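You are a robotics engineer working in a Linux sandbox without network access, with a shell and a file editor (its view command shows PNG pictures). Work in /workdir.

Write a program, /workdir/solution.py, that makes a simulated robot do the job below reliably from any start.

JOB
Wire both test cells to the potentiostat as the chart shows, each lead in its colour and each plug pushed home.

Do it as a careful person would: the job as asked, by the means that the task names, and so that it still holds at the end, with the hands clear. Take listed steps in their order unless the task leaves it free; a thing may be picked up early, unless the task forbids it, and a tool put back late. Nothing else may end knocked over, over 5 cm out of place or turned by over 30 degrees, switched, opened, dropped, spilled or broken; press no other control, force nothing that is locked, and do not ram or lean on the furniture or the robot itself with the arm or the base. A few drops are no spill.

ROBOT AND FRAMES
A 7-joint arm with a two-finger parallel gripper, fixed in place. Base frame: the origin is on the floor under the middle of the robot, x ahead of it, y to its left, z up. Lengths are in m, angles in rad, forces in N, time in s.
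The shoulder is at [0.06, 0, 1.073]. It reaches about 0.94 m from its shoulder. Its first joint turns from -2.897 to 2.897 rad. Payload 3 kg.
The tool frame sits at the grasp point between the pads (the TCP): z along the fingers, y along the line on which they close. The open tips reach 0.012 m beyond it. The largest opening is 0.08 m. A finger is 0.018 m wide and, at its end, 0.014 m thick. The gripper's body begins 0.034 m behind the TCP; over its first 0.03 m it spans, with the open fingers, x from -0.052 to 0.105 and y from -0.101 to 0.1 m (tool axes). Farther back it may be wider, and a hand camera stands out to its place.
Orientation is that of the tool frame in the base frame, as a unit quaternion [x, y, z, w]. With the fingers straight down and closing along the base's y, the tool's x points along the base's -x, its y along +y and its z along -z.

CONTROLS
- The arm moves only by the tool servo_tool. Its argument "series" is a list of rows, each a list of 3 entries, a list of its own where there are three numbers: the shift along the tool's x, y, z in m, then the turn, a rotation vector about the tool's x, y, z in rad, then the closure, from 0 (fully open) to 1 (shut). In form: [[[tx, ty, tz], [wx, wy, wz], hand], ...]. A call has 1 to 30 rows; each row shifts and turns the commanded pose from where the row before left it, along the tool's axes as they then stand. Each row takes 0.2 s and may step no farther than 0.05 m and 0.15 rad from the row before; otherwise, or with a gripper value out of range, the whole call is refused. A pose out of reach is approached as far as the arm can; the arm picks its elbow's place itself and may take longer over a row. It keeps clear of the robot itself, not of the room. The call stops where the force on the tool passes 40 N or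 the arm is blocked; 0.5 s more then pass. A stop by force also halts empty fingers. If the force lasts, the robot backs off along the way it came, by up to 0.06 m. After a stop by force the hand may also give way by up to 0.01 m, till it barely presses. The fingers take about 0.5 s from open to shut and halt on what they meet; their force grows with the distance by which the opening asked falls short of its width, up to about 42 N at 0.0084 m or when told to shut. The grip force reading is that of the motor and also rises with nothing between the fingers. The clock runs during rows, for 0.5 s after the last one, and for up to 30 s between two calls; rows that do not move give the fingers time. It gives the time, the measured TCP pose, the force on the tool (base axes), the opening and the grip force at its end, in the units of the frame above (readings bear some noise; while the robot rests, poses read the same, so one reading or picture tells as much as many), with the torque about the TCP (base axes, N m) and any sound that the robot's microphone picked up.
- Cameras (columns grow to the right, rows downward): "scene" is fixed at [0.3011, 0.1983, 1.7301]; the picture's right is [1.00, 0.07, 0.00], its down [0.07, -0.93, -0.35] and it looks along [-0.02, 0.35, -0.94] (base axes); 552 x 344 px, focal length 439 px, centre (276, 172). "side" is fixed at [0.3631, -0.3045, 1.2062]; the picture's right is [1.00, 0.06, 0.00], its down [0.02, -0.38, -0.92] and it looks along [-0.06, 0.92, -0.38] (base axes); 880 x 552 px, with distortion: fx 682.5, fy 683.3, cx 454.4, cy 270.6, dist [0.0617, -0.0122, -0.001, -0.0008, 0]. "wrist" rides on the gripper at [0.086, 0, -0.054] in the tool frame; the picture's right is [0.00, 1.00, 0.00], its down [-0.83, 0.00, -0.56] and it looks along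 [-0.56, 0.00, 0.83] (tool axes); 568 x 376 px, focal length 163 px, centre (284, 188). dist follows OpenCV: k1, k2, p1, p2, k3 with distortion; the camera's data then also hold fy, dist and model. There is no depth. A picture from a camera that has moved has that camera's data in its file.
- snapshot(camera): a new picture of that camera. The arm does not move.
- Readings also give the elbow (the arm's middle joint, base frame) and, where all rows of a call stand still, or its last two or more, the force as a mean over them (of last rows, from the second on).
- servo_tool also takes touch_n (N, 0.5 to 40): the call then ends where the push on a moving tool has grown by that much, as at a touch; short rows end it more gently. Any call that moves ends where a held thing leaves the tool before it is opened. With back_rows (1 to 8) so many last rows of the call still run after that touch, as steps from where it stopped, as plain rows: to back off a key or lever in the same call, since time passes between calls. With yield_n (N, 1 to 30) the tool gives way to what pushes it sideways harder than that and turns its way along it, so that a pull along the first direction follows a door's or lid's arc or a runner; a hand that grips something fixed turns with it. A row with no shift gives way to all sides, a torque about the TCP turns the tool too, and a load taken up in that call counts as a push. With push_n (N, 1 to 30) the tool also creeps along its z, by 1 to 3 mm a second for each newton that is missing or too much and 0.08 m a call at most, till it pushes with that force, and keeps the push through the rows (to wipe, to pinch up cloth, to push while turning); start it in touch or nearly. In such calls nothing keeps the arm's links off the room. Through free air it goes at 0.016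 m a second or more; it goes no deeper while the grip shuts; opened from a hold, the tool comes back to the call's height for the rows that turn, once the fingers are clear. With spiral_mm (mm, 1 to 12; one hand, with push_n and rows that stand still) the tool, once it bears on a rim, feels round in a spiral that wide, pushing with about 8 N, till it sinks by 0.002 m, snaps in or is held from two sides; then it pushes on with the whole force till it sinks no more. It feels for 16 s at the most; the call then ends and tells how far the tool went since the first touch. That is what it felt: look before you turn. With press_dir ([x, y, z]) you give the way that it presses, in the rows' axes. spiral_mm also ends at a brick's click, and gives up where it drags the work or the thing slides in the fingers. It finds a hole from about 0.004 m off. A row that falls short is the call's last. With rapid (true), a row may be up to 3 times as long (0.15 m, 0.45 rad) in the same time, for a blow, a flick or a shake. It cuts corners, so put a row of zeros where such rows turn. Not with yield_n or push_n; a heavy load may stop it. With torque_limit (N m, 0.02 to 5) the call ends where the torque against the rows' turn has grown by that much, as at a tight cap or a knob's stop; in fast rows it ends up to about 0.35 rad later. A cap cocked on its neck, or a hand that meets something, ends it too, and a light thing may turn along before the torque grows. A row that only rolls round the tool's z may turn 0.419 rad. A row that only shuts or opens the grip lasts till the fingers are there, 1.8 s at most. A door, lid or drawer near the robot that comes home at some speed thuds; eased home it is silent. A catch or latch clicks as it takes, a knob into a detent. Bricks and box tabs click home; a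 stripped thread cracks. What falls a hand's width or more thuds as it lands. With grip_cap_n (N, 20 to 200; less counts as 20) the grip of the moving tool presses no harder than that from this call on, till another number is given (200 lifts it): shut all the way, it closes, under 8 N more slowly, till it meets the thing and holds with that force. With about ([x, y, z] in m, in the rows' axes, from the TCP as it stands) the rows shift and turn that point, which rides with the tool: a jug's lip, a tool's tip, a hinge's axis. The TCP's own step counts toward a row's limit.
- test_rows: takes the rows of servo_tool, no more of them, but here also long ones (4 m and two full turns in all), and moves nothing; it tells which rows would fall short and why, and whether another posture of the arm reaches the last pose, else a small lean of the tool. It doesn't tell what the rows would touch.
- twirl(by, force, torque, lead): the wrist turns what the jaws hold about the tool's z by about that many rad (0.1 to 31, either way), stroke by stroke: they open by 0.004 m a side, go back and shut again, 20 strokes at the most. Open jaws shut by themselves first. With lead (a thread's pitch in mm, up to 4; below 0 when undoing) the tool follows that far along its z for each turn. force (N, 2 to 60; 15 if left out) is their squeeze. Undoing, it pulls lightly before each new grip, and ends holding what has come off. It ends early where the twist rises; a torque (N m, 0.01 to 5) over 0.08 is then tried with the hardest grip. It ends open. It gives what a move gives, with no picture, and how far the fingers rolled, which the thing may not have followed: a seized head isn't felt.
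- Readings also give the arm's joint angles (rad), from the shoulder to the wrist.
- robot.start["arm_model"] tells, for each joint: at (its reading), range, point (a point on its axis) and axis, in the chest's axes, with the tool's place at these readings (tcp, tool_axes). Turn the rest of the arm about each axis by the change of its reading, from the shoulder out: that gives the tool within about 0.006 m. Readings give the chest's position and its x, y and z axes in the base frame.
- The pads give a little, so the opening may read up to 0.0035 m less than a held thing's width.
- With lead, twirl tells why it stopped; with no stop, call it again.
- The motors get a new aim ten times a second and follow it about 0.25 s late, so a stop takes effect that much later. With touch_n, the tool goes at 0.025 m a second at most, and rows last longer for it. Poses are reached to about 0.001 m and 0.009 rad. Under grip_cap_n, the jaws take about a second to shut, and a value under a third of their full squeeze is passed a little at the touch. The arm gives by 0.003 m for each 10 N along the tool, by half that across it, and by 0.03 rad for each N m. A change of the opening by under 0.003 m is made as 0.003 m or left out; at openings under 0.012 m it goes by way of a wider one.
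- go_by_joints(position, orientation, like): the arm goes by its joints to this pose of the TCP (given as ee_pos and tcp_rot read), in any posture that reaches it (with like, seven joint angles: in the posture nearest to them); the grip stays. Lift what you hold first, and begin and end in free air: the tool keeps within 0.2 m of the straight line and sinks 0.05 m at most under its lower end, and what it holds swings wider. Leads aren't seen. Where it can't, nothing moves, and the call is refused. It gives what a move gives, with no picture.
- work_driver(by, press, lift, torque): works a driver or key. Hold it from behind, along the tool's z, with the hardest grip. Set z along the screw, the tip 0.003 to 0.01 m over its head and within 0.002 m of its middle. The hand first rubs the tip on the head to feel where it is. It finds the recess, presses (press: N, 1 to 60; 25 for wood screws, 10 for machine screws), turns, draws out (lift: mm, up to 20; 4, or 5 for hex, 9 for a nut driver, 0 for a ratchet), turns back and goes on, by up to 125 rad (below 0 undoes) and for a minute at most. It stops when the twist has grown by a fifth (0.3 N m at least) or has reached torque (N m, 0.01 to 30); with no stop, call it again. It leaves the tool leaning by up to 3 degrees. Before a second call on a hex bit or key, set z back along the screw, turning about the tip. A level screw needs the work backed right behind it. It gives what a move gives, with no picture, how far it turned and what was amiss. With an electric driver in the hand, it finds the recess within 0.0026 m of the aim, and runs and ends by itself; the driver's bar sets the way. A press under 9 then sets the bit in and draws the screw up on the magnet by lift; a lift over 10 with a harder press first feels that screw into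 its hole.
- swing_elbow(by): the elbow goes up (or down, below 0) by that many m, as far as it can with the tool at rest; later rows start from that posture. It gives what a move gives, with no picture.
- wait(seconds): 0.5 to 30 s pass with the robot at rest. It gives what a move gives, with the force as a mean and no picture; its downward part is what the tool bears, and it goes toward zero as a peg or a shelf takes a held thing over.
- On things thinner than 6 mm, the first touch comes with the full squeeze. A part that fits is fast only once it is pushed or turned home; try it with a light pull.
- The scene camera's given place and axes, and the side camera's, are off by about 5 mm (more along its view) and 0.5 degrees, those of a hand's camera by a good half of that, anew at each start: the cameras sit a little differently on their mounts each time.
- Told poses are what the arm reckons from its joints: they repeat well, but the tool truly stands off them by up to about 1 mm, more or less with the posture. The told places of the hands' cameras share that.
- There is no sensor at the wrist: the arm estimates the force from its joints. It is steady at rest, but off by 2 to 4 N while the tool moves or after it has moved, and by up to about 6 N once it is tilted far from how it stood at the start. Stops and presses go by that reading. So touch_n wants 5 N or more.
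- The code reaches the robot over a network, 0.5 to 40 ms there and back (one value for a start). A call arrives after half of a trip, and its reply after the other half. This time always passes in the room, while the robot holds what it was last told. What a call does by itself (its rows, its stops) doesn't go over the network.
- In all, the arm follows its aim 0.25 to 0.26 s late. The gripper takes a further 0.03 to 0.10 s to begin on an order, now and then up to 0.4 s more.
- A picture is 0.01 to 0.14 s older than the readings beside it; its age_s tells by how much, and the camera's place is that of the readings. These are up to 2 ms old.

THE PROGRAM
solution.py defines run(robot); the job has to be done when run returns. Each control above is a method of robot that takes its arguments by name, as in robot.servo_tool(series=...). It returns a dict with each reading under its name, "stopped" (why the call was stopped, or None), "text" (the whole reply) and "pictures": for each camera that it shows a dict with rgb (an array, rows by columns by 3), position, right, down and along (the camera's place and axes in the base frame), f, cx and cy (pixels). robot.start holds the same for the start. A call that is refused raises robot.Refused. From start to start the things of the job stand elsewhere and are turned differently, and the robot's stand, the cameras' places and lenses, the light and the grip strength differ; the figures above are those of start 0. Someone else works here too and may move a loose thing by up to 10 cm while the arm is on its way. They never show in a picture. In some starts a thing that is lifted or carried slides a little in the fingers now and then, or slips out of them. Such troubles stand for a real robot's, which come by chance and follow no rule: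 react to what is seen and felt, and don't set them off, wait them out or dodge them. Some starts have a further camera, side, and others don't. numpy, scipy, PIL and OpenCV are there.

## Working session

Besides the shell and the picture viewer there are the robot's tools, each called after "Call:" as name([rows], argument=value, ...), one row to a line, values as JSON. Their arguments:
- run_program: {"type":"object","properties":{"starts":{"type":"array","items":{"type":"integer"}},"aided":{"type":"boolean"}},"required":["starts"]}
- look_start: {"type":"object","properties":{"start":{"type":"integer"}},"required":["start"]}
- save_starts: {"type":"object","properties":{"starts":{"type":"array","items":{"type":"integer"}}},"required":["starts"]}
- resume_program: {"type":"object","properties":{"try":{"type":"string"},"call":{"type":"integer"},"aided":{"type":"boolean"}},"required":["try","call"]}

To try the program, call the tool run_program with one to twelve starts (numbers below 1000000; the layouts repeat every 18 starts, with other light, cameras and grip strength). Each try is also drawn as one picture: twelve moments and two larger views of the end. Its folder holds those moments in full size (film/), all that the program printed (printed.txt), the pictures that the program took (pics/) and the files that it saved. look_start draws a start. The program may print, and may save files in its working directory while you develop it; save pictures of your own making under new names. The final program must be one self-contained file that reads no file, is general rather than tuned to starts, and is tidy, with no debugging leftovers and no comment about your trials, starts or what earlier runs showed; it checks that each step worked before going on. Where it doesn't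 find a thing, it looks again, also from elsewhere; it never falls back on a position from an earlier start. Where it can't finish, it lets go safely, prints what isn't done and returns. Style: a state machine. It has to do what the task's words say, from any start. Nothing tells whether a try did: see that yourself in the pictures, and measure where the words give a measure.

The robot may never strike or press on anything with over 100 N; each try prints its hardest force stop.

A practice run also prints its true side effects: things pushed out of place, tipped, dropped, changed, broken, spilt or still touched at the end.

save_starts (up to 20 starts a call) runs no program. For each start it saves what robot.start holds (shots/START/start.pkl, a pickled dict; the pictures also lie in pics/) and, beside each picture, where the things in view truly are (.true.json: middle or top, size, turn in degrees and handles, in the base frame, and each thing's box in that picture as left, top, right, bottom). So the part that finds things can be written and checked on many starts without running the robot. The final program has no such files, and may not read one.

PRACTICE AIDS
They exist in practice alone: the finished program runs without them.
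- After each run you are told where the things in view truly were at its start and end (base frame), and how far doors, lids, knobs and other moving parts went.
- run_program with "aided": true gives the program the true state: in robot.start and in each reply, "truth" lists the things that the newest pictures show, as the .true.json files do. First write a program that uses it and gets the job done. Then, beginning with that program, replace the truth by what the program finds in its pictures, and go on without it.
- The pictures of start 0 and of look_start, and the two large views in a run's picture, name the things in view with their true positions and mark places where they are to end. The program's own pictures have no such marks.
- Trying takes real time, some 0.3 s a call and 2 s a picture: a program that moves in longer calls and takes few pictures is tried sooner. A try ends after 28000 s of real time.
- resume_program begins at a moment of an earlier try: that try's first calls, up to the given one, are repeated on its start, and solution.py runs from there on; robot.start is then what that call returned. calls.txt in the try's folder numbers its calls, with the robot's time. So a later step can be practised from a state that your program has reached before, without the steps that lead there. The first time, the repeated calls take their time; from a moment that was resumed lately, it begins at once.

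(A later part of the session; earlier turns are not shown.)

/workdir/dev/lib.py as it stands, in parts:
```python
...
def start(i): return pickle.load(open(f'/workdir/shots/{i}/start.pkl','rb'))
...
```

```bash
cd /workdir; cat src/p0_head.py src/p5_arm.py
```

```text
"""Wire both test cells to the potentiostat as the chart shows.

The program is a state machine (see Job). It works in the bench frame: the origin is on
the bench under the middle of the potentiostat's front, x runs along the fronts to the
right, y into them and z up.
"""
import contextlib
import functools
import itertools
from dataclasses import dataclass, replace

import cv2
import numpy as np
from scipy import ndimage
from scipy.optimize import least_squares
from scipy.spatial import cKDTree
from scipy.spatial.transform import Rotation

UP = np.array([0.0, 0.0, 1.0])
RED, GREEN, BLUE, WHITE = range(4)
COLOUR_NAMES = ("red", "green", "blue")

# The instruments (m).
SOCKET_PITCH = 0.04
SOCKET_RADIUS = 0.012
SOCKET_HEIGHT = 0.045
CHANNEL_X = SOCKET_PITCH * np.array([-3, -2, -1, 1, 2, 3])
CELL_X = SOCKET_PITCH * np.array([-1, 0, 1])
CHART_Y = 0.17

# The plugs (m).
PLUG_WIDTH = 0.016
BODY_LENGTH = 0.03
PIN_LENGTH = 0.016
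SLEEVE_LENGTH = 0.01
CORD_LENGTH = 0.33

# The hand (m): its parts as boxes in the tool frame, each as its lowest and highest corner.
MAX_OPENING = 0.08
FINGERTIP = np.array([[-0.009, 0.0, -0.01], [0.009, 0.0145, 0.012]])
FINGER_ROOT = np.array([[-0.011, 0.0, -0.036], [0.011, 0.028, -0.01]])
PALM = np.array([[-0.02, -0.102, -0.06], [0.02, 0.102, -0.034]])
WRIST = np.array([[-0.032, -0.102, -0.12], [0.032, 0.102, -0.06]])
CONNECTOR = np.array([[-0.052, -0.016, -0.085], [-0.02, 0.016, -0.043]])
CAMERA = np.array([[0.075, -0.014, -0.085], [0.112, 0.014, -0.046]])


def unit(v):
    return v / np.linalg.norm(v)


def turn(rotvec):
    return Rotation.from_rotvec(rotvec).as_matrix()


def heading(yaw, pitch=0.0):
    """The direction that is turned by yaw from +y to the left and raised by pitch."""
    return np.array([-np.sin(yaw) * np.cos(pitch), np.cos(yaw) * np.cos(pitch), np.sin(pitch)])


def yaw_of(v):
    return float(np.arctan2(-v[0], v[1]))


def wrap(angle):
    return (angle + np.pi) % (2 * np.pi) - np.pi


def tool_axes(yaw, tilt, roll=0.0):
    """Fingers down and tilted towards the heading, the camera behind them."""
    ahead = heading(yaw)
    z = ahead * np.sin(tilt) - UP * np.cos(tilt)
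    x = -ahead * np.cos(tilt) - UP * np.sin(tilt)
    return turn(roll * ahead) @ np.array([x, np.cross(z, x), z]).T


@dataclass
class Pose:
    """A place and three axes (the columns of a matrix)."""
    at: np.ndarray
    axes: np.ndarray

    def __matmul__(self, other):
        return Pose(self.out(other.at), self.axes @ other.axes)

    def inverse(self):
        return Pose(-self.at @ self.axes, self.axes.T)

    def rotvec_to(self, other):
        return Rotation.from_matrix(self.axes.T @ other.axes).as_rotvec()

    def towards(self, other, share):
        return Pose(self.at + share * (other.at - self.at), self.axes @ turn(share * self.rotvec_to(other)))

    def out(self, points):
        return points @ self.axes.T + self.at

    def into(self, points):
        return (points - self.at) @ self.axes


NO_SHIFT = Pose(np.zeros(3), np.eye(3))


def tool_pose(x, y, z, yaw=0.0, tilt=0.0, roll=0.0):
    return Pose(np.array([x, y, z], float), tool_axes(yaw, tilt, roll))


def shifted(pose, x=0.0, y=0.0, z=0.0):
    return Pose(pose.at + [x, y, z], pose.axes)


def both_fingers(part, opening):
    return [(part + [0, opening / 2, 0]) * [1, side, 1] for side in (-1, 1)]


# ------------------------------------------------------------------------------ pictures

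class View:
    """A picture, free of lens distortion and colour cast, and its camera's pose."""

    def __init__(self, picture):
        self.focal = np.array([picture["f"], picture.get("fy", picture["f"])], float)
        self.centre = np.array([picture["cx"], picture["cy"]], float) - 0.5
        rgb = np.ascontiguousarray(picture["rgb"])
        if picture.get("dist") is not None:
            lens = np.array([[self.focal[0], 0, self.centre[0]], [0, self.focal[1], self.centre[1]], [0, 0, 1]])
            rgb = cv2.undistort(rgb, lens, np.asarray(picture["dist"], float))
        rgb = rgb.astype(np.float32)
        top = rgb.max(2)
        grey = (rgb.min(2) > 0.7 * top) & (top > 50) & (top < 245)
        white = np.median(rgb[grey], axis=0) if grey.any() else np.ones(3)
        self.rgb = rgb * (white.mean() / white).astype(np.float32)
        axes = np.array([picture["right"], picture["down"], picture["along"]], float).T
        self.told = Pose(np.array(picture["position"], float), Rotation.from_matrix(axes).as_matrix())
        self.pose = self.told
        others = np.maximum(np.roll(self.rgb, 1, 2), np.roll(self.rgb, 2, 2))
        self.chroma = self.rgb - others
        self.tint = self.chroma / (self.rgb + 20)
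        self.free = np.ones(rgb.shape[:2], np.float32)

    def hide(self, tool, opening):
        """Marks the part of the picture that the hand covers."""
        for box in [PALM, *both_fingers(FINGERTIP, opening), *both_fingers(FINGER_ROOT, opening)]:
            corners = self.project(tool.out(np.array(list(itertools.product(*box.T)))))
            cv2.fillConvexPoly(self.free, cv2.convexHull(corners.astype(np.int32)), 0)
        self.free = cv2.erode(self.free, np.ones((13, 13)))

    def project(self, points):
        local = self.pose.into(points)
        return local[..., :2] / np.maximum(local[..., 2:], 1e-4) * self.focal + self.centre

    def shows(self, points):
        """Whether all points appear in the part of the picture that the hand leaves free."""
        return self.sample(self.free, points[None]).min() > 0.99

    def rays(self, pixels):
        flat = (np.asarray(pixels, float) - self.centre) / self.focal
        return np.concatenate([flat, np.ones_like(flat[..., :1])], -1) @ self.pose.axes.T

    def on_level(self, pixels, z):
        rays = self.rays(pixels)
        return self.pose.at + rays * (z - self.pose.at[2]) / rays[..., 2:]

    def sample(self, image, points, border=0.0):
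        """The image's values where a two-dimensional array of points appears."""
        return sample(image, self.project(points), border)


def sample(image, pixels, border=0.0):
    return cv2.remap(image, pixels.astype(np.float32), None, cv2.INTER_LINEAR,
                     borderMode=cv2.BORDER_CONSTANT, borderValue=(border,) * 4)


def plane_grid(origin, across, down, xs, ys):
    return origin + xs[None, :, None] * across + ys[:, None, None] * down


# ----------------------------------------------------------------------------------- arm

class Arm:
    """Moves the tool to poses that are given in the bench frame."""

    def __init__(self, robot):
        self.robot = robot
        self.reply = robot.start
        self.bench = NO_SHIFT
        self.mount = NO_SHIFT
        self.opening = MAX_OPENING
        self.aim = self.measured()
        self.camera_axes = self.aim.axes.T @ View(robot.start["pictures"]["wrist"]).told.axes
        self.sounds = set()

    def measured(self):
        return Pose(np.array(self.reply["ee_pos"]), Rotation.from_quat(self.reply["tcp_rot"]).as_matrix())

    @property
    def pose(self):
        return self.bench.inverse() @ self.measured()

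    @property
    def gap(self):
        return self.reply["finger_gap"]

    def raise_bench(self, by):
        """Corrects the bench's level. The camera that measured it sits higher on the hand by as much."""
        self.bench = shifted(self.bench, z=by)
        self.mount = shifted(self.mount, *by * UP @ self.pose.axes @ self.camera_axes)

    def listen(self, reply):
        self.sounds |= {sound for sound in ("snap", "pop") if sound in str(reply.get("heard", ""))}
        return reply

    def row(self, shift=(0, 0, 0), rotvec=(0, 0, 0)):
        return [list(map(float, shift)), list(map(float, rotvec)), float(1 - self.opening / MAX_OPENING)]

    def send(self, rows, aim, **options):
        """Runs the rows, which lead to aim. Tells whether the tool got there."""
        for first in range(0, len(rows), 30):
            self.reply = self.listen(self.robot.servo_tool(series=rows[first:first + 30], **options))
            trace("servo", self.reply, options)
            if self.reply["stopped"]:
                break
        # Rows count from the commanded pose. The robot does not tell it, so it is tracked by the readings.
        measured = self.measured()
        off = np.linalg.norm(measured.at - aim.at)
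        self.aim = aim.towards(measured, 1.0 if self.reply["stopped"] or off > 0.002 else 0.3)
        return not self.reply["stopped"] and off < 0.012

    def rows_through(self, poses, step, swing):
        rows, here = [], self.aim
        for pose in poses:
            there = self.bench @ pose
            rotvec = here.rotvec_to(there)
            count = int(np.ceil(max(np.linalg.norm(there.at - here.at) / step, np.linalg.norm(rotvec) / swing, 1e-3)))
            for k in range(count):
                axes = here.axes @ turn(rotvec * k / count)
                rows.append(self.row((there.at - here.at) @ axes / count, rotvec / count))
            here = there
        return rows

    def move(self, *poses, step=0.04, **options):
        """Goes through the poses on straight lines and comes to rest. Tells whether it got there."""
        return self.send(self.rows_through(poses, step, 0.14) + [self.row()] * 2, self.bench @ poses[-1], **options)

    def unwind(self):
        """Brings the elbow, which drifts aside over many moves, back upright, high over the bench."""
        if abs(self.reply["joint angles"][2]) < 0.4:
            return
        place = tool_pose(-0.1, -0.17, 0.2)
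        self.move(place)
        target = self.bench @ place
        x, y, _ = target.at - SHOULDER
        upright = [float(np.arctan2(y, x)), 0.3, 0.0, 2.1, 0.0, 0.8, self.reply["joint angles"][6]]
        orientation = Rotation.from_matrix(target.axes).as_quat().tolist()
        with contextlib.suppress(self.robot.Refused):
            self.reply = self.listen(
                self.robot.go_by_joints(position=target.at.tolist(), orientation=orientation, like=upright))
            trace("servo", self.reply, {"joints": self.reply["joint angles"]})
            self.aim = self.measured()

    def reaches(self, *poses):
        """Whether the arm could go through the poses from where it stands."""
        try:
            answer = self.robot.test_rows(series=self.rows_through(poses, 1.0, 2.0))
        except self.robot.Refused:
            return False
        trace("test", None, answer["text"][:150])
        return "would fall short" not in answer

    def grip(self, opening):
        self.opening = opening
        self.send([self.row()], self.aim)

    def push(self, force, rock=0.0, **options):
        """Pushes towards the fronts, while the tool may be rocked up or down."""
        across, ahead, _ = self.pose.axes
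        rows = [self.row(rotvec=across * rock / 4)] * 4 + [self.row()] * 2
        self.send(rows, self.aim, push_n=force, press_dir=ahead.tolist(), **options)
        self.aim = self.measured()

    def look(self):
        """A new picture from the hand, with the camera's pose in the bench frame."""
        picture = self.listen(self.robot.snapshot(camera="wrist"))
        view = View(picture["pictures"]["wrist"])
        view.pose = self.bench.inverse() @ view.told @ self.mount
        view.hide(self.pose, self.gap)
        trace("look", picture, self)
        return view
```

```bash
cd /workdir; cat src/p6_job.py
```

```text
# ----------------------------------------------------------------------------------- job

BENCH_LEVEL = 0.735     # roughly; the pictures tell it exactly
CARRY_HEIGHT = 0.08
HANGING_HEIGHT = 0.42   # a lead that is held this high by one end hangs free
HELD_GAP = 0.0148       # what the opening reads with a plug's body between the pads
MAX_SETBACKS = 10       # since the last plug went home
MAX_SURVEYS = 70        # in all
SURVEY_POSES = [tool_pose(-0.29, -0.2, 0.15), tool_pose(-0.2, -0.08, 0.2, tilt=-0.2), tool_pose(-0.1, -0.21, 0.15),
                tool_pose(0.1, -0.21, 0.15), tool_pose(0.2, -0.08, 0.2, tilt=-0.2), tool_pose(0.32, -0.2, 0.15)]
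FURTHER_POSES = [tool_pose(-0.3, -0.1, 0.14), tool_pose(-0.17, -0.15, 0.13), tool_pose(0, -0.08, 0.14),
                 tool_pose(0.17, -0.15, 0.13), tool_pose(0.36, -0.08, 0.14)]
CHART_POSES = [tool_pose(0, -0.15, 0.26), tool_pose(0, -0.08, 0.25, tilt=0.6), tool_pose(0.05, -0.15, 0.22, tilt=0.2)]
CALIBRATION_POSES = [
    tool_pose(-0.17, -0.08, 0.13, 0, 0.3), tool_pose(-0.17, -0.07, 0.14, 0.6, 0.3),
    tool_pose(-0.1, -0.07, 0.14, -0.6, 0.3), tool_pose(0, -0.06, 0.14, 0, 0, 0.3),
    tool_pose(0, -0.06, 0.13, 0, 0.55, -0.3), tool_pose(0.1, -0.07, 0.14, 0.6, 0.3),
    tool_pose(0.17, -0.07, 0.14, -0.6, 0.3), tool_pose(0.17, -0.08, 0.13, 0, 0.3)]


def round_shoulder(bearing, radius=0.48, height=SHOULDER[2], tilt=0.1, twist=0.0):
    """A pose in the base frame, at a bearing and a distance from the shoulder. It faces away, but for the twist."""
    x, y, _ = SHOULDER + radius * heading(bearing)
    return tool_pose(x, y, height, bearing + twist, tilt)


def way_over_mast(tool, up_at, down_at):
    """Waypoints that take the hand out from behind the camera's mast: up at one bearing and down at another."""
    here = yaw_of(tool.at - SHOULDER)
    twist = wrap(yaw_of(-tool.axes[:, 0]) - here)
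    way = [round_shoulder(yaw, 0.52, 1.15, 0, twist) for yaw in np.linspace(here, up_at, 5)[1:]]
    way += [round_shoulder(up_at, 0.5, 1.25, 0.2), round_shoulder(up_at, 0.45, 1.6, 1.0)]
    way += [round_shoulder(yaw, 0.25, 1.85, 1.6) for yaw in np.linspace(up_at, down_at, 5)]
    return way + [round_shoulder(down_at, 0.45, 1.6, 1.0), round_shoulder(down_at)]


class Job:
    """The state machine. Each state is a method that gives the next state, or None at the end."""

    def __init__(self, robot):
        self.robot = robot
        self.arm = Arm(robot)
        scene = View(robot.start["pictures"]["scene"])
        self.bearing = yaw_of(scene.on_level(scene.centre, BENCH_LEVEL) - SHOULDER)
        self.sockets, self.plugs, self.mishaps, self.cleared_for = [], [], [], []
        self.furniture = self.hull = self.task = self.move = self.landing = self.held = self.spot = None
        self.setbacks = self.surveys = self.most_home = self.tries = 0
        self.look_further = self.level_felt = False

    def run(self):
        state = self.set_out
        while state:
            trace("STATE", None, state.__name__)
            try:
                state = state()
            except self.robot.Refused as refusal:
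                state = self.setback(f"A call was refused: {refusal}")
            except (ValueError, IndexError, cv2.error) as error:
                state = self.setback(f"What was seen made no sense: {error}")

    def setback(self, what):
        """Notes what went wrong. Gives the state in which to begin afresh."""
        print(what)
        trace("SETBACK", None, what)
        self.setbacks += 1
        if self.setbacks > MAX_SETBACKS:
            return self.give_up
        if self.held:
            return self.put_down
        return self.survey if self.sockets else self.set_out

    # Finding the instruments.

    def set_bench(self, front):
        """Puts the bench frame under a front that is given in the present bench frame."""
        self.arm.bench = self.arm.bench @ Pose(front.at - SOCKET_HEIGHT * UP, front.axes)

    def set_out(self):
        """Sees to it that the hand can get over the bench: the camera's mast may stand in the arm's way."""
        arm = self.arm
        arm.bench = NO_SHIFT
        if not arm.reaches(*[round_shoulder(self.bearing + offset) for offset in (0, -0.5)]):
            ways = [way_over_mast(arm.pose, up_at, self.bearing + offset)
                    for up_at in (1.9, 2.2, 1.7) for offset in (-0.5, -0.8, -0.2)]
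            way = next((way for way in ways if arm.reaches(*way)), None)
            if way and not arm.move(*way):
                return self.setback("The arm did not get past the camera's mast.")
        return self.locate

    def locate(self):
        """Finds the potentiostat roughly: at first in the pictures at hand, else from places round the robot."""
        pictures = {} if self.setbacks else self.robot.start["pictures"]
        views = [View(pictures[name]) for name in ("wrist", "side", "scene") if name in pictures]
        for offset in (*np.roll([0, -0.35, 0.35, -0.7], -self.setbacks), None):
            for view in views:
                found = find_potentiostat(view)
                if found:
                    self.set_bench(found[0])
                    return self.study
            if offset is not None:
                self.arm.move(round_shoulder(self.bearing + offset))
                views = [self.arm.look()]
        return self.setback("The potentiostat was not found.")

    def study(self):
        """Reads the chart and measures the sockets."""
        arm = self.arm
        for place in CHART_POSES:
            if not arm.move(place):
                return self.setback("The hand did not get in front of the chart.")
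            view = arm.look()
            found = find_potentiostat(view)
            if not found:
                continue
            self.set_bench(found[0])
            view.pose = arm.bench.inverse() @ view.told
            cells, wires = find_cells(view), read_chart(view)
            trace("study", None, (found[0].at, found[1], cells, wires))
            if cells and wires and [min(wire for wire in wires if k in wire[1:])[0] for k in range(3, 9)] == found[1]:
                break
        else:
            return self.setback("The chart or the cells could not be made out.")
        views = [view]
        for place in CALIBRATION_POSES:
            if not arm.move(place) and arm.reply["stopped"]:
                return self.setback("The hand met something in front of the sockets.")
            views.append(arm.look())
        cell_row = [(x, WHITE) for x in CELL_X]
        rows = [cell_row, list(zip(CHANNEL_X, found[1])), cell_row]
        guesses = [[x, 0, SOCKET_HEIGHT, 0] for x in (cells[0], 0, cells[1])]
        arm.mount, fronts, sound = calibrate(views, arm.bench, arm.mount, guesses, rows)
        if not sound:
            return self.setback("The sockets could not be measured.")
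        middle = front_pose([*fronts[1, :2], fronts[:, 2].mean(), yaw_of(np.cross(UP, fronts[2, :3] - fronts[0, :3]))])
        self.set_bench(middle)
        fronts = [Pose(middle.into(front[:3]) + SOCKET_HEIGHT * UP, np.eye(3)) for front in fronts]
        self.furniture = furniture_map(fronts[::2])
        places = [front.at + [x, -BODY_LENGTH / 2, 0] for front, row in zip(fronts, rows) for x, _ in row]
        self.sockets = [None] * len(places)
        for colour, *ends in wires:
            pair = [Socket(f"{COLOUR_NAMES[colour]} socket {k + 1}", colour, np.r_[places[k], 0, 0, 0]) for k in ends]
            for k, socket, partner in zip(ends, pair, pair[::-1]):
                socket.partner, self.sockets[k] = partner, socket
        trace("sockets", None, np.array(places)[[1, 5, 10]])
        return self.survey

    # Choosing what to do.

    def survey(self):
        """Looks the bench over for all plugs and cords."""
        arm = self.arm
        arm.opening = MAX_OPENING
        arm.unwind()
        self.hull = Hull()
        self.surveys += 1
        places = SURVEY_POSES + FURTHER_POSES * self.look_further
        for place in sorted(places, key=lambda place: place.at[0], reverse=bool(arm.pose.at[0] > 0)):
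            if not arm.move(place) and arm.reply["stopped"]:
                return self.unhook
            self.hull.add(arm.look())
        earlier, self.plugs = self.plugs, []
        for colour in range(3):
            plugs = find_plugs(self.hull, colour, self.sockets, earlier)
            if len(plugs) >= 2:
                pair_plugs(plugs, self.hull)
            self.plugs += plugs
        self.look_further = sum(plug.cord is not None for plug in self.plugs) < len(self.sockets)
        trace("survey", None, self)
        return self.check

    def check(self):
        """Checks that the plugs are still home. One that was heard to come out is the one that has moved most."""
        seated = {plug.socket: plug for plug in self.plugs if plug.socket}
        moved = {socket: socket.depth - seated[socket].at[1] if socket in seated else np.inf
                 for socket in self.sockets if socket.clicked}
        for socket, distance in moved.items():
            if "pop" in self.arm.sounds:
                socket.clicked = distance < min(max(moved.values()), 0.0035)
            elif socket in seated and seated[socket].share > 0.5:
                socket.clicked, socket.depth = distance < 0.006, seated[socket].at[1]
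        self.arm.sounds.clear()
        if len(self.sockets) - len(self.undone()) > self.most_home:
            self.most_home, self.setbacks, self.mishaps = len(self.sockets) - len(self.undone()), 0, []
        if not self.undone():
            return self.finish
        if self.surveys >= MAX_SURVEYS:
            return self.give_up
        return self.choose if self.level_felt else self.feel

    def feel(self):
        """Touches the bench at three bare spots, as the pictures tell its level less well than the fingers need it."""
        arm, levels = self.arm, []
        leads = cKDTree(np.concatenate([self.hull.points(colour)[:, :2] for colour in range(3)]))
        arm.opening = 0.0
        for x in np.copysign(0.17, arm.pose.at[0]) * np.array([1, 0, -1]):
            spots = np.mgrid[x - 0.08:x + 0.08:0.01, -0.2:-0.08:0.01].reshape(2, -1).T
            tool = Hold(along=0.0, raised=0.0).tool([*spots[leads.query(spots)[0].argmax()], PLUG_WIDTH / 2, 0, 0, 0])
            over = shifted(tool, z=0.07)
            if arm.move(over, shifted(tool, z=0.025)) and arm.move(shifted(tool, z=0.005), step=0.003, touch_n=7):
                arm.move(shifted(tool, z=-0.007), step=0.0005, touch_n=6)
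            levels.append(arm.pose.at[2] - tool.at[2])
            if not arm.move(over):
                return self.setback("The hand did not come off the bench.")
        trace("levels", None, (arm.bench.at[2], np.array(levels)))
        arm.opening = MAX_OPENING
        if abs(np.median(levels)) > 0.0045:
            self.sockets = []
            return self.setback("The bench was not felt where it was seen.")
        arm.raise_bench(np.median(levels))
        self.level_felt = True
        return self.choose

    def undone(self):
        """The sockets that have no plug home, or whose plug's cord leads to a wrong socket."""
        done = {plug.socket for plug in self.plugs if plug.socket and plug.socket.clicked
                and (plug.cord is None or plug.mate.socket in (None, plug.socket.partner))}
        return [socket for socket in self.sockets if socket not in done]

    def surroundings(self, plug, filled=()):
        """What is round a plug, or will be once further sockets are filled."""
        plugs = self.plugs + [Plug(socket.colour, socket.home, 0.0, socket) for socket in filled]
        return Surroundings(self.furniture, plugs, self.hull, plug, self.arm.bench.into(SHOULDER), self.mishaps)

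    def plan(self, plug, socket, clear_of=None):
        """The ways to take the plug to the socket or, if they are poor, to an easier place; the best first.

        With no socket, the plug is only to be got clear of the wire that will hang from another socket.
        """
        surroundings = self.surroundings(plug)
        moves = plan_moves(surroundings, plug, socket) if socket else []
        if not plug.socket and (not moves or moves[0].cost > SHIFT_COST + 3):
            wires = [(other, 1.5) for other in self.sockets
                     if other.colour != plug.colour and other.home[0] < other.partner.home[0] and not socket]
            detours = plan_shifts(surroundings, plug, wires + [(clear_of, np.inf)] * bool(clear_of))
            if plug.at[1] > -0.13 or not detours:
                detours += plan_tugs(surroundings, plug)
            moves += [replace(move, cost=move.cost + SHIFT_COST * bool(socket)) for move in detours]
        moves.sort(key=lambda move: move.cost)
        trace("task", None, (plug.params, socket and socket.name, moves and (round(moves[0].cost, 2), moves[0].hold, moves[0].goal, moves[0].tug)))
        return moves

    def hemmed_in(self, plug, socket):
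        """The loose plugs that would be hard to take if a lead were begun with this plug and socket."""
        if not socket or plug.socket or plug.mate.socket:
            return []
        hemmed = []
        for other in self.plugs:
            filled = [socket] if other is plug.mate else [socket, socket.partner]
            covered = other is not plug.mate and clearance(other.params, socket) < 0
            near = other.at[1] > -0.11 and min(abs(end.home[0] - other.at[0]) for end in filled) < 0.11
            if other is not plug and not other.socket and (covered or near and self.cramps(filled, other)):
                hemmed.append(other)
        return hemmed

    def cramps(self, filled, plug):
        """Whether plugs in these sockets would make a loose plug hard to take."""
        cost = taking_cost(self.surroundings(plug, filled), plug)
        return cost > 9 and cost >= taking_cost(self.surroundings(plug), plug) + 2

    def choose(self):
        """Picks the plug to move next."""
        least = np.inf
        for harm, plug, socket in open_tasks(self.plugs, self.sockets):
            if harm < least:
                harm += 3 * len(self.hemmed_in(plug, socket))
                trace("harm", None, (round(harm, 1), len(self.hemmed_in(plug, socket))))
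                moves = self.plan(plug, socket) if harm < least else []
                if moves and harm + 0.4 * moves[0].cost < least:
                    least, self.task = harm + 0.4 * moves[0].cost, (plug, socket, None)
        return self.make_room if least < np.inf else self.setback("No plug can be taken as things lie.")

    def make_room(self):
        """Before a lead is begun, turns to any loose plug that it would hem in."""
        plug, socket, _ = self.task
        for other in self.hemmed_in(plug, socket):
            if self.cleared_for.count(socket) + self.cleared_for.count(socket.partner) < 4:
                moves = self.plan(other, None, socket)
                if moves and moves[0].cost < 18:
                    self.cleared_for.append(socket)
                    self.task = (other, None, socket)
                    break
        return self.inspect

    # Moving one plug.

    def refresh(self, plug, views):
        """Fits the plug anew to several close views. Tells whether it is still there."""
        fresh = find_again(views, plug)
        if not fresh:
            return False
        plug.params = fresh.params * [1, 1, 1, 1, 1, 0]
        if plug.at[2] < PLUG_WIDTH / 2 + 0.0015 and abs(plug.params[4]) < 0.07:     # it lies flat on the bench
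            plug.params[[2, 4]] = PLUG_WIDTH / 2, 0
        return True

    def note_mishap(self):
        self.mishaps.append(self.landing)

    def inspect(self):
        """Looks at the plug from close by and settles how to take it."""
        arm, plug = self.arm, self.task[0]
        arm.unwind()
        x, y = np.clip(plug.at[0], -0.3, 0.4), min(plug.at[1] + 0.03, -0.06)
        for side in (1, -1) if arm.pose.at[0] > x else (-1, 1):
            arm.move(tool_pose(x + 0.045 * side, y, 0.11, tilt=0.15))
            self.hull.add(arm.look())
        if not self.refresh(plug, self.hull.views[-2:]):
            return self.setback("The plug is no longer where it lay.")
        face_forward(self.hull, plug)
        for move in self.plan(*self.task)[:12]:
            hold, params = move.hold, move.plug.params
            self.move, self.landing = move, hold.fingertips(params)
            landing = hold.tool(params, hold.slide)
            if arm.reaches(*self.way_to(landing), landing, hold.tool(params), hold.shut().tool(move.goal)):
                trace("move", None, (params, move.socket and move.socket.name or move.tug and "TUG", move.cost, move.hold, move.goal))
                return self.take
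            self.note_mishap()
        return self.setback("The plug is out of reach.")

    def way_to(self, tool):
        """Waypoints to 5 cm over a pose. The hand turns where it cannot meet the instruments."""
        yaw = yaw_of(-tool.axes[:, 0])
        yaw += 2 * np.pi * (yaw < -2.3)
        x, y = tool.at[0], min(tool.at[1], -0.06 - 0.07 * np.sin(min(abs(yaw), np.pi / 2)))
        return [tool_pose(x, y, 0.11, yaw / 2, 0.25), Pose(np.array([x, y, 0.11]), tool.axes), shifted(tool, z=0.055)]

    def take(self):
        """Lowers the fingers round the plug and shuts them."""
        arm, plug, hold = self.arm, self.move.plug, self.move.hold
        arm.opening = 0.05
        arm.move(*self.way_to(hold.tool(plug.params, hold.slide)))
        view = arm.look()
        if not self.move.tug and view.shows(plug.pose.out(plug_corners())):
            if not find_again([view], plug) or not self.refresh(plug, [view, *self.hull.views[-2:]]):
                return self.leave("The plug is no longer where it lay.")
        landing, tool = (hold.off_bench(hold.tool(plug.params, slide)) for slide in (hold.slide, 0.0))
        arm.opening = hold.opening
        arm.move(shifted(landing, z=0.045))
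        arm.move(landing, step=0.003, touch_n=7)
        if hold.slide and arm.pose.at[2] < landing.at[2] + 0.003:
            arm.move(tool, step=0.003, touch_n=7)
        if np.linalg.norm(arm.pose.at - tool.at) > 0.004:
            arm.move(shifted(landing, z=arm.pose.at[2] + 0.002 - landing.at[2]), touch_n=7)
            self.note_mishap()
            return self.leave("The fingers met something on their way.")
        arm.grip(0)
        on_body = not self.move.tug and abs(hold.along) < 0.02
        if not (HELD_GAP - 0.0015 if on_body else 0.0008) < arm.gap < HELD_GAP + 0.0015:
            arm.grip(hold.opening)
            self.note_mishap()
            return self.leave("The fingers did not shut on the plug alone.")
        self.held = hold.shut().tool(np.zeros(6)).inverse()
        return self.unplug if plug.socket else self.carry if self.move.socket else self.shift

    def tool_at(self, params):
        """Where the tool stands when the held plug has this pose."""
        return plug_pose(params) @ self.held.inverse()

    def held_at(self):
        return (self.arm.pose @ self.held).at

    def shift(self):
        """Draws the plug over the bench to an easier place. If a cord gets taut, it is given slack again."""
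        arm = self.arm
        start = shifted(arm.pose, z=0.003)
        if not arm.move(start, shifted(self.tool_at(self.move.goal), z=0.003), touch_n=8):
            way = np.linalg.norm(arm.pose.at - start.at)
            arm.move(arm.pose.towards(start, 0.05 / max(way, 0.05)), touch_n=12)
            self.note_mishap()
        arm.grip(LET_GO_OPENING)
        return self.leave(None if self.task[2] else "A plug had to be drawn clear first.")

    def unplug(self):
        """Draws a plug that is not home, or in a wrong socket, straight out."""
        self.arm.move(shifted(self.arm.pose, y=-0.025), step=0.003)
        self.arm.sounds.clear()
        self.move.plug.socket.clicked = False
        return self.carry

    def lookout(self):
        """The place for sighting the held plug: beside its socket, whose colour would blur its outline."""
        return self.tool_at([self.move.goal[0] + SOCKET_PITCH * self.move.socket.inward, -0.06, CARRY_HEIGHT, 0, 0, 0])

    def carry(self):
        """Draws the plug from under the sockets, lifts it and takes it near its socket.

        A lead that may be hooked into another is lifted till it has slid out, and is laid down afresh.
        """
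        arm, socket, lookout = self.arm, self.move.socket, self.lookout()
        clear = shifted(arm.pose, y=min(0, -0.07 - self.held_at()[1]), z=0.004)
        above = shifted(clear, z=CARRY_HEIGHT - self.held_at()[2])
        way = [clear, above, Pose(np.r_[self.way_to(above)[0].at[:2], above.at[2]], above.axes)]
        tangle = find_tangle(self.move.plug, socket, self.plugs, self.sockets)
        trace("tangle", None, tangle)
        if tangle is not None:
            x, y = tangle[0], np.clip(tangle[1] + 0.05, -0.2, -0.1)
            aside = socket.home[0] + 0.2 * socket.inward
            places = [(x, y, 0.28), (x, y, HANGING_HEIGHT), (aside, -0.13, HANGING_HEIGHT)]
            way += [self.tool_at([*place, 0, 0, 0]) for place in places]
        if abs(lookout.at[0] - way[-1].at[0]) > 0.1:
            way.append(shifted(lookout, y=-0.05))
        self.tries = 0
        if arm.move(*way, lookout, touch_n=12):
            return self.sight
        self.note_mishap()
        return self.setback("The plug caught on something or slipped.")

    def sight(self):
        """Measures how the plug sits in the fingers."""
        view = self.arm.look()
        view.pose = (self.arm.pose @ self.held).inverse() @ view.pose
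        params, share = fit_held_plug(view, self.move.plug.colour)
        trace("held", None, (params, share))
        if share > 0.35:
            self.held = self.held @ plug_pose(params)
            if -0.017 < self.held.inverse().at[1] < 0.004 and abs(params[4]) < 0.35:
                return self.insert
        self.note_mishap()
        return self.setback("The plug does not sit in the fingers as it should.")

    def insert(self):
        """Feels for the hole and pushes till the plug clicks home. A pin that binds is rocked."""
        arm, goal = self.arm, self.move.goal
        before = self.tool_at(goal - [0, PIN_LENGTH + 0.008, 0, 0, 0, 0])
        over = shifted(before, z=CARRY_HEIGHT - goal[2])
        pin = self.held.out(np.array([0, (BODY_LENGTH + PIN_LENGTH) / 2, 0])).tolist()
        arm.sounds.discard("snap")

        def depth():
            return self.held_at()[1] - goal[1] + PIN_LENGTH

        if arm.move(over, before, touch_n=8):
            arm.move(self.tool_at(goal), step=0.002, touch_n=8)
            trace("touch", None, self.held_at() - goal[:3])
            if "snap" not in arm.sounds and depth() < 0.005:
                arm.push(20, spiral_mm=4)
            for rock in (0, 0.11, -0.22, 0.11):
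                if "snap" not in arm.sounds and depth() > 0.002 and arm.gap > 0.01:
                    arm.push(24, rock, about=pin)
            trace("pushed", None, ("snap" in arm.sounds, self.held_at() - goal[:3]))
        if "snap" in arm.sounds:
            self.move.socket.clicked, self.move.socket.depth = True, goal[1]
            return self.let_go
        if depth() > 0.008:
            self.note_mishap()
            return self.let_go
        self.tries += 1
        arm.move(before, step=0.005)
        arm.move(over, self.lookout())
        return self.sight if self.tries < 3 and arm.gap > 0.01 else self.setback("The plug did not go in.")

    def let_go(self):
        """Opens the fingers and takes them off the plug in its socket."""
        arm = self.arm
        arm.grip(LET_GO_OPENING)
        arm.move(shifted(arm.pose, y=-0.012, z=0.02), step=0.012)
        return self.leave(None if self.move.socket.clicked else "The plug stuck before it was home.")

    def put_down(self):
        """Lays a plug that could not be plugged in back on the bench."""
        arm, plug, hold = self.arm, self.move.plug, self.move.hold.shut()
        here, self.held = self.held_at(), None
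        if arm.gap > 0.01:
            goal = plan_rest(self.surroundings(plug), plug, hold, np.r_[here, 0, 0, 0], False)[1]
            tool = hold.tool([*here[:2] - [0, 0.03], PLUG_WIDTH / 2, 0, 0, 0] if goal is None else goal)
            arm.move(shifted(tool, z=arm.pose.at[2] - tool.at[2]), touch_n=10)
            if not arm.move(shifted(arm.pose, z=tool.at[2] + 0.002 - arm.pose.at[2]), step=0.003, touch_n=8):
                arm.move(shifted(arm.pose, z=0.002))
        arm.grip(LET_GO_OPENING)
        return self.leave()

    def leave(self, why=None):
        """Takes the empty hand up, feeling for a cord that may have caught on it. Gives the next state."""
        self.held, self.spot = None, self.arm.pose.at
        onward = self.setback(why) if why else self.survey if self.setbacks <= MAX_SETBACKS else self.give_up
        free = self.arm.move(*self.way_to(self.arm.pose)[::-1], touch_n=7) or not self.arm.reply["stopped"]
        return onward if free else self.unhook

    def unhook(self):
        """Gives a cord that has caught on a finger some slack and tips it off to either side."""
        arm = self.arm
        x = (arm.pose.at if self.spot is None else self.spot)[0]
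        for side in (0, 1, -1):
            arm.move(tool_pose(x + 0.05 * side, -0.08, 0.09, 0, 0.25, 0.4 * side), touch_n=10)
            arm.opening = MAX_OPENING
        arm.move(tool_pose(x, -0.12, 0.16), touch_n=7)
        return self.setback("A cord caught on the hand.")

    # The end.

    def finish(self):
        print("Both cells are wired and all plugs are home.")

    def give_up(self):
        """Lays down what the hand holds and tells what is left."""
        if self.held:
            return self.put_down
        print("Not done:", ", ".join(socket.name for socket in self.undone()) if self.sockets else "all of the wiring")


def run(robot):
    Job(robot).run()
```

```bash
cd /workdir; for s in 434 439 431; do echo == $s; awk '/^STATE/{s=$2} s=="feel"{print substr($0,1,330)}' runs/035_start$s/trace.txt; cat runs/035_start$s/printed.txt | tail -5; done
```

```text
== 434
STATE feel
  [31] t40.0 p[0.1981, 0.5441, 0.7756] F[0.7, 0.0, -0.6] [0.58, -0.01, -0.98] gap0.0   
  [32] t42.3 p[0.1982, 0.5441, 0.7558] F[1.3, 0.4, 0.2] [1.38, 0.54, 0.33] gap0.0  {'touch_n': 7} 
  [33] t46.4 p[0.1976, 0.5444, 0.749] F[1.3, -1.4, 1.0]  gap0.0  {'touch_n': 6} stopped in row 18: the force on the tool changed by as much as was asked; the commanded po
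  [34] t47.7 p[0.1984, 0.5446, 0.8205] F[-0.6, -0.6, -1.6] [-0.39, -0.83, -1.36] gap0.0   
  [35] t50.0 p[0.3606, 0.5366, 0.7758] F[0.6, -0.4, -0.5] [1.15, -0.17, -0.52] gap0.0   
  [36] t52.3 p[0.3604, 0.5369, 0.7553] F[1.1, -1.2, 0.2] [1.07, -1.12, 0.13] gap0.0  {'touch_n': 7} 
  [37] t56.8 p[0.3606, 0.5368, 0.7489] F[1.7, -0.6, -0.3]  gap0.0  {'touch_n': 6} stopped in row 20: the force on the tool changed by as much as was asked; the commanded po
  [38] t58.1 p[0.3604, 0.5366, 0.8203] F[0.0, 0.1, -0.7] [0.23, 0.07, -0.58] gap0.0   
  [39] t60.4 p[0.3664, 0.3747, 0.7761] F[1.7, 0.1, -0.9] [1.64, 0.24, -1.14] gap0.0   
  [40] t62.7 p[0.3663, 0.3745, 0.756] F[1.6, -0.3, -0.9] [1.53, -0.3, -0.95] gap0.0  {'touch_n': 7} 
  [41] t66.4 p[0.3665, 0.3748, 0.7489] F[0.2, 0.1, 0.1]  gap0.0  {'touch_n': 6} stopped in row 16: the force on the tool passed its limit at 40 N (the readings are from a
  [42] t67.7 p[0.3671, 0.3736, 0.8211] F[0.8, -0.5, -0.7] [0.6, -0.67, -0.81] gap0.0   
levels (np.float64(0.7369116811394447), array([-0.0018, -0.0019, -0.0019]))
Both cells are wired and all plugs are home.
== 439
STATE feel
  [31] t41.6 p[0.5847, 0.5037, 0.7733] F[0.3, -0.4, 0.7] [0.2, -0.31, 0.48] gap0.0   
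  [32] t43.9 p[0.5856, 0.5041, 0.7531] F[-0.6, 0.4, -0.4] [-0.61, 0.32, -0.28] gap0.0  {'touch_n': 7} 
  [33] t47.5 p[0.5859, 0.504, 0.748] F[-1.4, 0.3, 0.4]  gap0.0  {'touch_n': 6} stopped in row 16: the force on the tool changed by as much as was asked; the commanded po
  [34] t48.8 p[0.5853, 0.5039, 0.8179] F[-0.6, 0.8, 0.4] [-0.79, 0.27, 0.64] gap0.0   
  [35] t51.3 p[0.4945, 0.294, 0.773] F[-0.6, 0.5, 0.5] [-0.36, 0.65, 0.21] gap0.0   
  [36] t53.6 p[0.4946, 0.2942, 0.7527] F[-0.1, 0.3, 0.2] [-0.02, 0.22, 0.18] gap0.0  {'touch_n': 7} 
  [37] t56.9 p[0.4945, 0.2938, 0.7483] F[-1.4, 0.5, 0.9]  gap0.0  {'touch_n': 6} stopped in row 13: the force on the tool changed by as much as was asked; the commanded po
  [38] t58.1 p[0.4951, 0.2942, 0.818] F[-0.8, 1.0, -0.6] [-0.71, 0.54, -0.13] gap0.0   
  [39] t60.1 p[0.4849, 0.2142, 0.7735] F[-0.3, -0.1, 0.0] [-0.46, -0.04, -0.08] gap0.0   
  [40] t62.4 p[0.4851, 0.2145, 0.7533] F[-0.8, 0.0, -0.1] [-0.91, -0.01, -0.14] gap0.0  {'touch_n': 7} 
  [41] t65.1 p[0.4854, 0.2139, 0.7485] F[-0.9, -0.3, -0.3]  gap0.0  {'touch_n': 6} stopped in row 12: the force on the tool passed its limit at 40 N (the readings are from a
  [42] t66.4 p[0.4848, 0.2139, 0.818] F[-0.2, -0.5, 1.3] [-0.44, -0.38, 1.21] gap0.0   
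levels (np.float64(0.7344206298817584), array([-0.0003,  0.    ,  0.0002]))
Both cells are wired and all plugs are home.
== 431
STATE feel
  [31] t40.4 p[0.0764, 0.6781, 0.7746] F[0.0, 0.3, 1.2] [0.1, 0.39, 1.42] gap0.0   
  [32] t42.7 p[0.0774, 0.6783, 0.7545] F[-1.1, 1.0, 0.7] [-1.04, 0.96, 0.69] gap0.0  {'touch_n': 7} 
  [33] t46.4 p[0.0771, 0.6779, 0.7486] F[-0.6, 0.7, 1.2]  gap0.0  {'touch_n': 6} stopped in row 16: the force on the tool changed by as much as was asked; the commanded po
  [34] t47.7 p[0.077, 0.6794, 0.8199] F[-1.0, 0.2, 0.9] [-0.71, 0.12, 1.03] gap0.0   
  [35] t50.5 p[0.1748, 0.4383, 0.7739] F[-0.1, -0.4, 1.1] [-0.07, -0.32, 0.75] gap0.0   
  [36] t52.8 p[0.1752, 0.438, 0.7543] F[0.2, 0.5, 3.0] [0.23, 0.37, 2.94] gap0.0  {'touch_n': 7} 
  [37] t56.4 p[0.1754, 0.4379, 0.749] F[0.0, 0.1, 2.9]  gap0.0  {'touch_n': 6} stopped in row 15: the force on the tool changed by as much as was asked; the commanded po
  [38] t57.7 p[0.1758, 0.4381, 0.8195] F[-1.0, 0.4, -0.2] [-0.95, 0.37, 0.28] gap0.0   
  [39] t60.1 p[0.2964, 0.3043, 0.7733] F[-1.0, 0.3, 1.2] [-0.8, 0.22, 1.09] gap0.0   
  [40] t62.5 p[0.2955, 0.304, 0.7533] F[-0.6, 0.5, 3.0] [-0.54, 0.64, 3.0] gap0.0  {'touch_n': 7} 
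  [41] t65.4 p[0.2967, 0.3042, 0.7492] F[-1.2, 0.3, 2.1]  gap0.0  {'touch_n': 6} stopped in row 12: the force on the tool changed by as much as was asked; the commanded po
  [42] t66.8 p[0.2952, 0.3043, 0.8192] F[0.2, -0.6, 0.0] [0.38, -0.5, 0.56] gap0.0   
levels (np.float64(0.7354989627635129), array([-0.0008, -0.0004, -0.0002]))
Both cells are wired and all plugs are home.
```

```bash
cd /workdir; ls runs/035_start434; grep -n "passed its limit" runs/035_start434/trace.txt runs/035_start439/trace.txt | cut -c1-900; grep -n -i "force" runs/035_start434/calls.txt | head; sed -n 38,44p runs/035_start434/calls.txt | cut -c1-400; cat dev/trace.py
```

```text
calls.txt
film
film.png
looks
maps
pics
printed.txt
solution.py
trace.txt
runs/035_start434/trace.txt:84:  [41] t66.4 p[0.3665, 0.3748, 0.7489] F[0.2, 0.1, 0.1]  gap0.0  {'touch_n': 6} stopped in row 16: the force on the tool passed its limit at 40 N (the readings are from a
runs/035_start439/trace.txt:87:  [41] t65.1 p[0.4854, 0.2139, 0.7485] F[-0.9, -0.3, -0.3]  gap0.0  {'touch_n': 6} stopped in row 12: the force on the tool passed its limit at 40 N (the readings are from a
38 56.8 s servo_tool
39 58.1 s servo_tool
40 60.4 s servo_tool
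41 62.7 s servo_tool
42 66.4 s servo_tool
43 67.7 s servo_tool
44 75.5 s servo_tool

import pickle as _pk, time as _tm, os as _os
np.set_printoptions(precision=4,suppress=True,linewidth=200)
_N=[0];_T0=_tm.time()
def log(*a):
    with open('trace.txt','a') as f: print(*a,file=f)
def drawmap(hull,plugs,z=2):
    S=np.array([hull.solid(c) for c in range(3)])
    im=np.full(S.shape[2:]+(3,),200,np.uint8);im[hull.seen[1]<2]=170
    top=np.where(S.any(1),(S*GRID_Z[None,:,None,None].astype(np.float32)).max(1),-1)
    for c in range(3):
        m=(top[c]>0)&(top[c]>=top.max(0));col=np.zeros(3);col[2-c]=1
        im[m]=np.clip((110+top[c][m][:,None]*4800)*col+np.maximum(top[c][m][:,None]-.02,0)*3000*(1-col),0,255)
    im=cv2.resize(im,None,fx=z,fy=z,interpolation=cv2.INTER_NEAREST)
    f=lambda p:(((np.asarray(p)[...,:2]-GRID_CORNER)/CELL+.5)*z).astype(np.int32)
    for p in plugs:
        cv2.arrowedLine(im,tuple(f(p.on_axis(-.015))),tuple(f(p.on_axis(.031))),(0,0,0),1,tipLength=.2)
        if p.cord is not None:
            for q in f(p.cord)[::2]: cv2.circle(im,tuple(q),0,(0,255,255),-1)
    return im[::-1].copy()
def trace(kind,reply,x=None):
    if kind=='servo':
        _N[0]+=1
        log(f"  [{_N[0]}] t{reply['time_s']} p{reply['ee_pos']} F{reply['ft_force']} {reply.get('mean force','')} gap{reply['finger_gap']} {reply.get('heard','')} {({k:v for k,v in x.items() if k!='press_dir'}) if x else ''} {(reply['stopped'] or '')[:90]}")
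    elif kind=='look':
        _N[0]+=1
        _os.makedirs('looks',exist_ok=True)
        pic=dict(reply['pictures']['wrist']);pic['png']=cv2.imencode('.png',pic.pop('rgb'))[1]
        _pk.dump(dict(pic=pic,truth=reply.get('truth'),bench=(x.bench.at,x.bench.axes),mount=(x.mount.at,x.mount.axes),reply={k:v for k,v in x.reply.items() if k not in('pictures',)}),open(f'looks/{_N[0]:04d}.pkl','wb'))
        log(f'  [{_N[0]}] look')
    elif kind=='survey':
        _os.makedirs('maps',exist_ok=True)
        cv2.imwrite(f'maps/{_N[0]:04d}.png',drawmap(x.hull,x.plugs))
        log(f'survey [{_N[0]}] real {_tm.time()-_T0:.0f}')
        for p in x.plugs: log('  plug',p.colour,np.r_[p.params[:3],p.yaw,p.params[4:]],round(p.share,2),p.socket and p.socket.name)
    else: log(kind,x)
```

```bash
cd /workdir; cat > solution.py <<'EOF'
import numpy as np
from scipy.spatial.transform import Rotation as R
def run(robot):
    rep = robot.start
    def go(d, n, hand, **o):
        nonlocal rep
        A = R.from_quat(rep['tcp_rot']).as_matrix()
        s = (np.array(d) @ A / n).tolist()
        rows = [[s, [0,0,0], hand]] * n + [[[0,0,0],[0,0,0],hand]] * 2
        for k in range(0, len(rows), 30):
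            rep = robot.servo_tool(series=rows[k:k+30], **o)
            if rep['stopped']: break
        return rep
    p0 = np.array(rep['ee_pos'])
    print(p0)
    for hand, step, tn in [(1.0, .0005, 6), (0.9, .0005, 6), (0.7, .0005, 6), (1.0, .00025, 6), (1.0, .0005, 4), (0.9, .001, 6)]:
        out = []
        for i in range(8):
            t = p0 + [0.004*(i%4), 0.004*(i//4), 0]; t[2] = 0.76
            go(t - np.array(rep['ee_pos']), 2, hand)
            go([0,0,0.7535 + 0.0001*i - rep['ee_pos'][2]], 3, hand)
            go([0,0,-0.012], int(0.012/step), hand, touch_n=tn)
            s = rep['stopped'] or ''
            out.append(('40N' if 'limit' in s else 't' if s else '-', rep['ee_pos'][2]))
            if 'limit' in s: print(rep['text'][:700])
        print(hand, step, tn, out)
EOF
```

```text
(no output)
```

Call:
resume_program(try="035_start434", call=40, aided=true)

```text
start 434: the program ran to its end; ended at 386 s after 150 calls; force stops 0; side effects: none; picture: runs/036_start434/film.png
truly, at the start (base frame, m): green lead middle [0.107, 0.601, 0.739]; green plug middle [0.191, 0.673, 0.743], turned -66.0 degrees; green plug middle [0.218, 0.62, 0.743], turned -66.0 degrees; blue lead middle [0.272, 0.508, 0.739]; blue plug middle [0.293, 0.617, 0.743], turned -25.0 degrees; blue plug middle [0.342, 0.595, 0.743], turned -26.0 degrees; red lead middle [0.098, 0.671, 0.74]; red plug middle [0.135, 0.777, 0.743], turned -35.0 degrees; red plug middle [0.184, 0.742, 0.743], turned -36.0 degrees; green lead middle [0.364, 0.266, 0.739]; green plug middle [0.447, 0.342, 0.743], turned -63.0 degrees; green plug middle [0.474, 0.289, 0.743], turned -63.0 degrees; blue lead middle [0.318, 0.452, 0.74]; blue plug middle [0.416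, 0.505, 0.743], turned -75.0 degrees; blue plug middle [0.426, 0.465, 0.743], turned -70.0 degrees; red lead middle [0.475, 0.319, 0.745]
truly, at the end (base frame, m): green lead middle [0.107, 0.601, 0.739]; green plug middle [0.191, 0.673, 0.743], turned -66.0 degrees; green plug middle [0.218, 0.62, 0.743], turned -66.0 degrees; blue lead middle [0.272, 0.508, 0.739]; blue plug middle [0.293, 0.617, 0.743], turned -25.0 degrees; blue plug middle [0.342, 0.595, 0.743], turned -26.0 degrees; red lead middle [0.098, 0.671, 0.74]; red plug middle [0.135, 0.777, 0.743], turned -35.0 degrees; red plug middle [0.184, 0.742, 0.743], turned -36.0 degrees; green lead middle [0.364, 0.266, 0.739]; green plug middle [0.447, 0.342, 0.743], turned -63.0 degrees; green plug middle [0.474, 0.289, 0.743], turned -63.0 degrees; blue lead middle [0.318, 0.452, 0.74]; blue plug middle [0.416, 0.505, 0.743], turned -75.0 degrees; blue plug middle [0.426, 0.465, 0.743], turned -70.0 degrees; red lead middle [0.475, 0.319, 0.745]
[0.3663 0.3746 0.776 ]
1.0 0.0005 6 [('t', 0.7488), ('t', 0.7489), ('t', 0.7489), ('t', 0.7488), ('t', 0.7488), ('t', 0.7487), ('t', 0.7488), ('t', 0.7489)]
0.9 0.0005 6 [('t', 0.7488), ('t', 0.7489), ('t', 0.7489), ('t', 0.7488), ('t', 0.7487), ('t', 0.7488), ('t', 0.7488), ('t', 0.7488)]
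0.7 0.0005 6 [('t', 0.7489), ('t', 0.7489), ('t', 0.7488), ('t', 0.7488), ('t', 0.7489), ('t', 0.7487), ('t', 0.7489), ('t', 0.7487)]
1.0 0.00025 6 [('t', 0.7487), ('t', 0.7486), ('t', 0.7488), ('t', 0.7489), ('t', 0.7488), ('t', 0.7484), ('t', 0.7487), ('t', 0.7488)]
1.0 0.0005 4 [('t', 0.7486), ('t', 0.7489), ('t', 0.7488), ('t', 0.7487), ('t', 0.7488), ('t', 0.7485), ('t', 0.7488), ('t', 0.7488)]
0.9 0.001 6 [('t', 0.7486), ('t', 0.7489), ('t', 0.7487), ('t', 0.7488), ('t', 0.7489), ('t', 0.7486), ('t', 0.7488), ('t', 0.7491)]
```

```bash
cd /workdir; cat > solution.py <<'EOF'
def run(robot):
    print(robot.start['text'][:1500])
EOF
```

```text
(no output)
```

Call:
resume_program(try="035_start434", call=42, aided=true)

```text
start 434: the program ran to its end; ended at 66 s after 0 calls; force stops 1, the hardest at 40 N; side effects: none; picture: runs/037_start434/film.png
truly, at the start (base frame, m): green lead middle [0.107, 0.601, 0.739]; green plug middle [0.191, 0.673, 0.743], turned -66.0 degrees; green plug middle [0.218, 0.62, 0.743], turned -66.0 degrees; blue lead middle [0.272, 0.508, 0.739]; blue plug middle [0.293, 0.617, 0.743], turned -25.0 degrees; blue plug middle [0.342, 0.595, 0.743], turned -26.0 degrees; red lead middle [0.098, 0.671, 0.74]; red plug middle [0.135, 0.777, 0.743], turned -35.0 degrees; red plug middle [0.184, 0.742, 0.743], turned -36.0 degrees; green lead middle [0.364, 0.266, 0.739]; green plug middle [0.447, 0.342, 0.743], turned -63.0 degrees; green plug middle [0.474, 0.289, 0.743], turned -63.0 degrees; blue lead middle [0.318, 0.452, 0.74]; blue plug middle [0.416, 0.505, 0.743], turned -75.0 degrees; blue plug middle [0.426, 0.465, 0.743], turned -70.0 degrees; red lead middle [0.475, 0.319, 0.745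]
truly, at the end (base frame, m): green lead middle [0.107, 0.601, 0.739]; green plug middle [0.191, 0.673, 0.743], turned -66.0 degrees; green plug middle [0.218, 0.62, 0.743], turned -66.0 degrees; blue lead middle [0.272, 0.508, 0.739]; blue plug middle [0.293, 0.617, 0.743], turned -25.0 degrees; blue plug middle [0.342, 0.595, 0.743], turned -26.0 degrees; red lead middle [0.098, 0.671, 0.74]; red plug middle [0.135, 0.777, 0.743], turned -35.0 degrees; red plug middle [0.184, 0.742, 0.743], turned -36.0 degrees; green lead middle [0.364, 0.266, 0.739]; green plug middle [0.447, 0.342, 0.743], turned -63.0 degrees; green plug middle [0.474, 0.289, 0.743], turned -63.0 degrees; blue lead middle [0.318, 0.452, 0.74]; blue plug middle [0.416, 0.505, 0.743], turned -75.0 degrees; blue plug middle [0.426, 0.465, 0.743], turned -70.0 degrees; red lead middle [0.475, 0.319, 0.745]
time_s: 66.4
ee_pos: [0.3665, 0.3746, 0.749]
tcp_rot: [-0.378, 0.918, 0.047, 0.113]
ft_force: [0.2, 0.1, 0.1]
wrist_torque: [-0.12, 0.03, 0.17]
finger_gap: 0.0
grasp_force: 0.1
joint angles: [0.963, 0.545, -0.183, 2.477, -0.621, -0.147, 0.665]
elbow: [0.2051, 0.183, 1.301]
joints allow a turn about the tool's z of: [3.142, -4.887]
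chest position: [-0.0, 0.0001, 1.073]
chest axes: [[1.0, 0.0, 0.0], [0.0, 1.0, 0.0], [0.0, 0.0, 1.0]]
stops so far: 1, the hardest at 40 N
stopped in row 16: the force on the tool passed its limit at 40 N (the readings are from after the stop); the commanded pose is now the measured one
```

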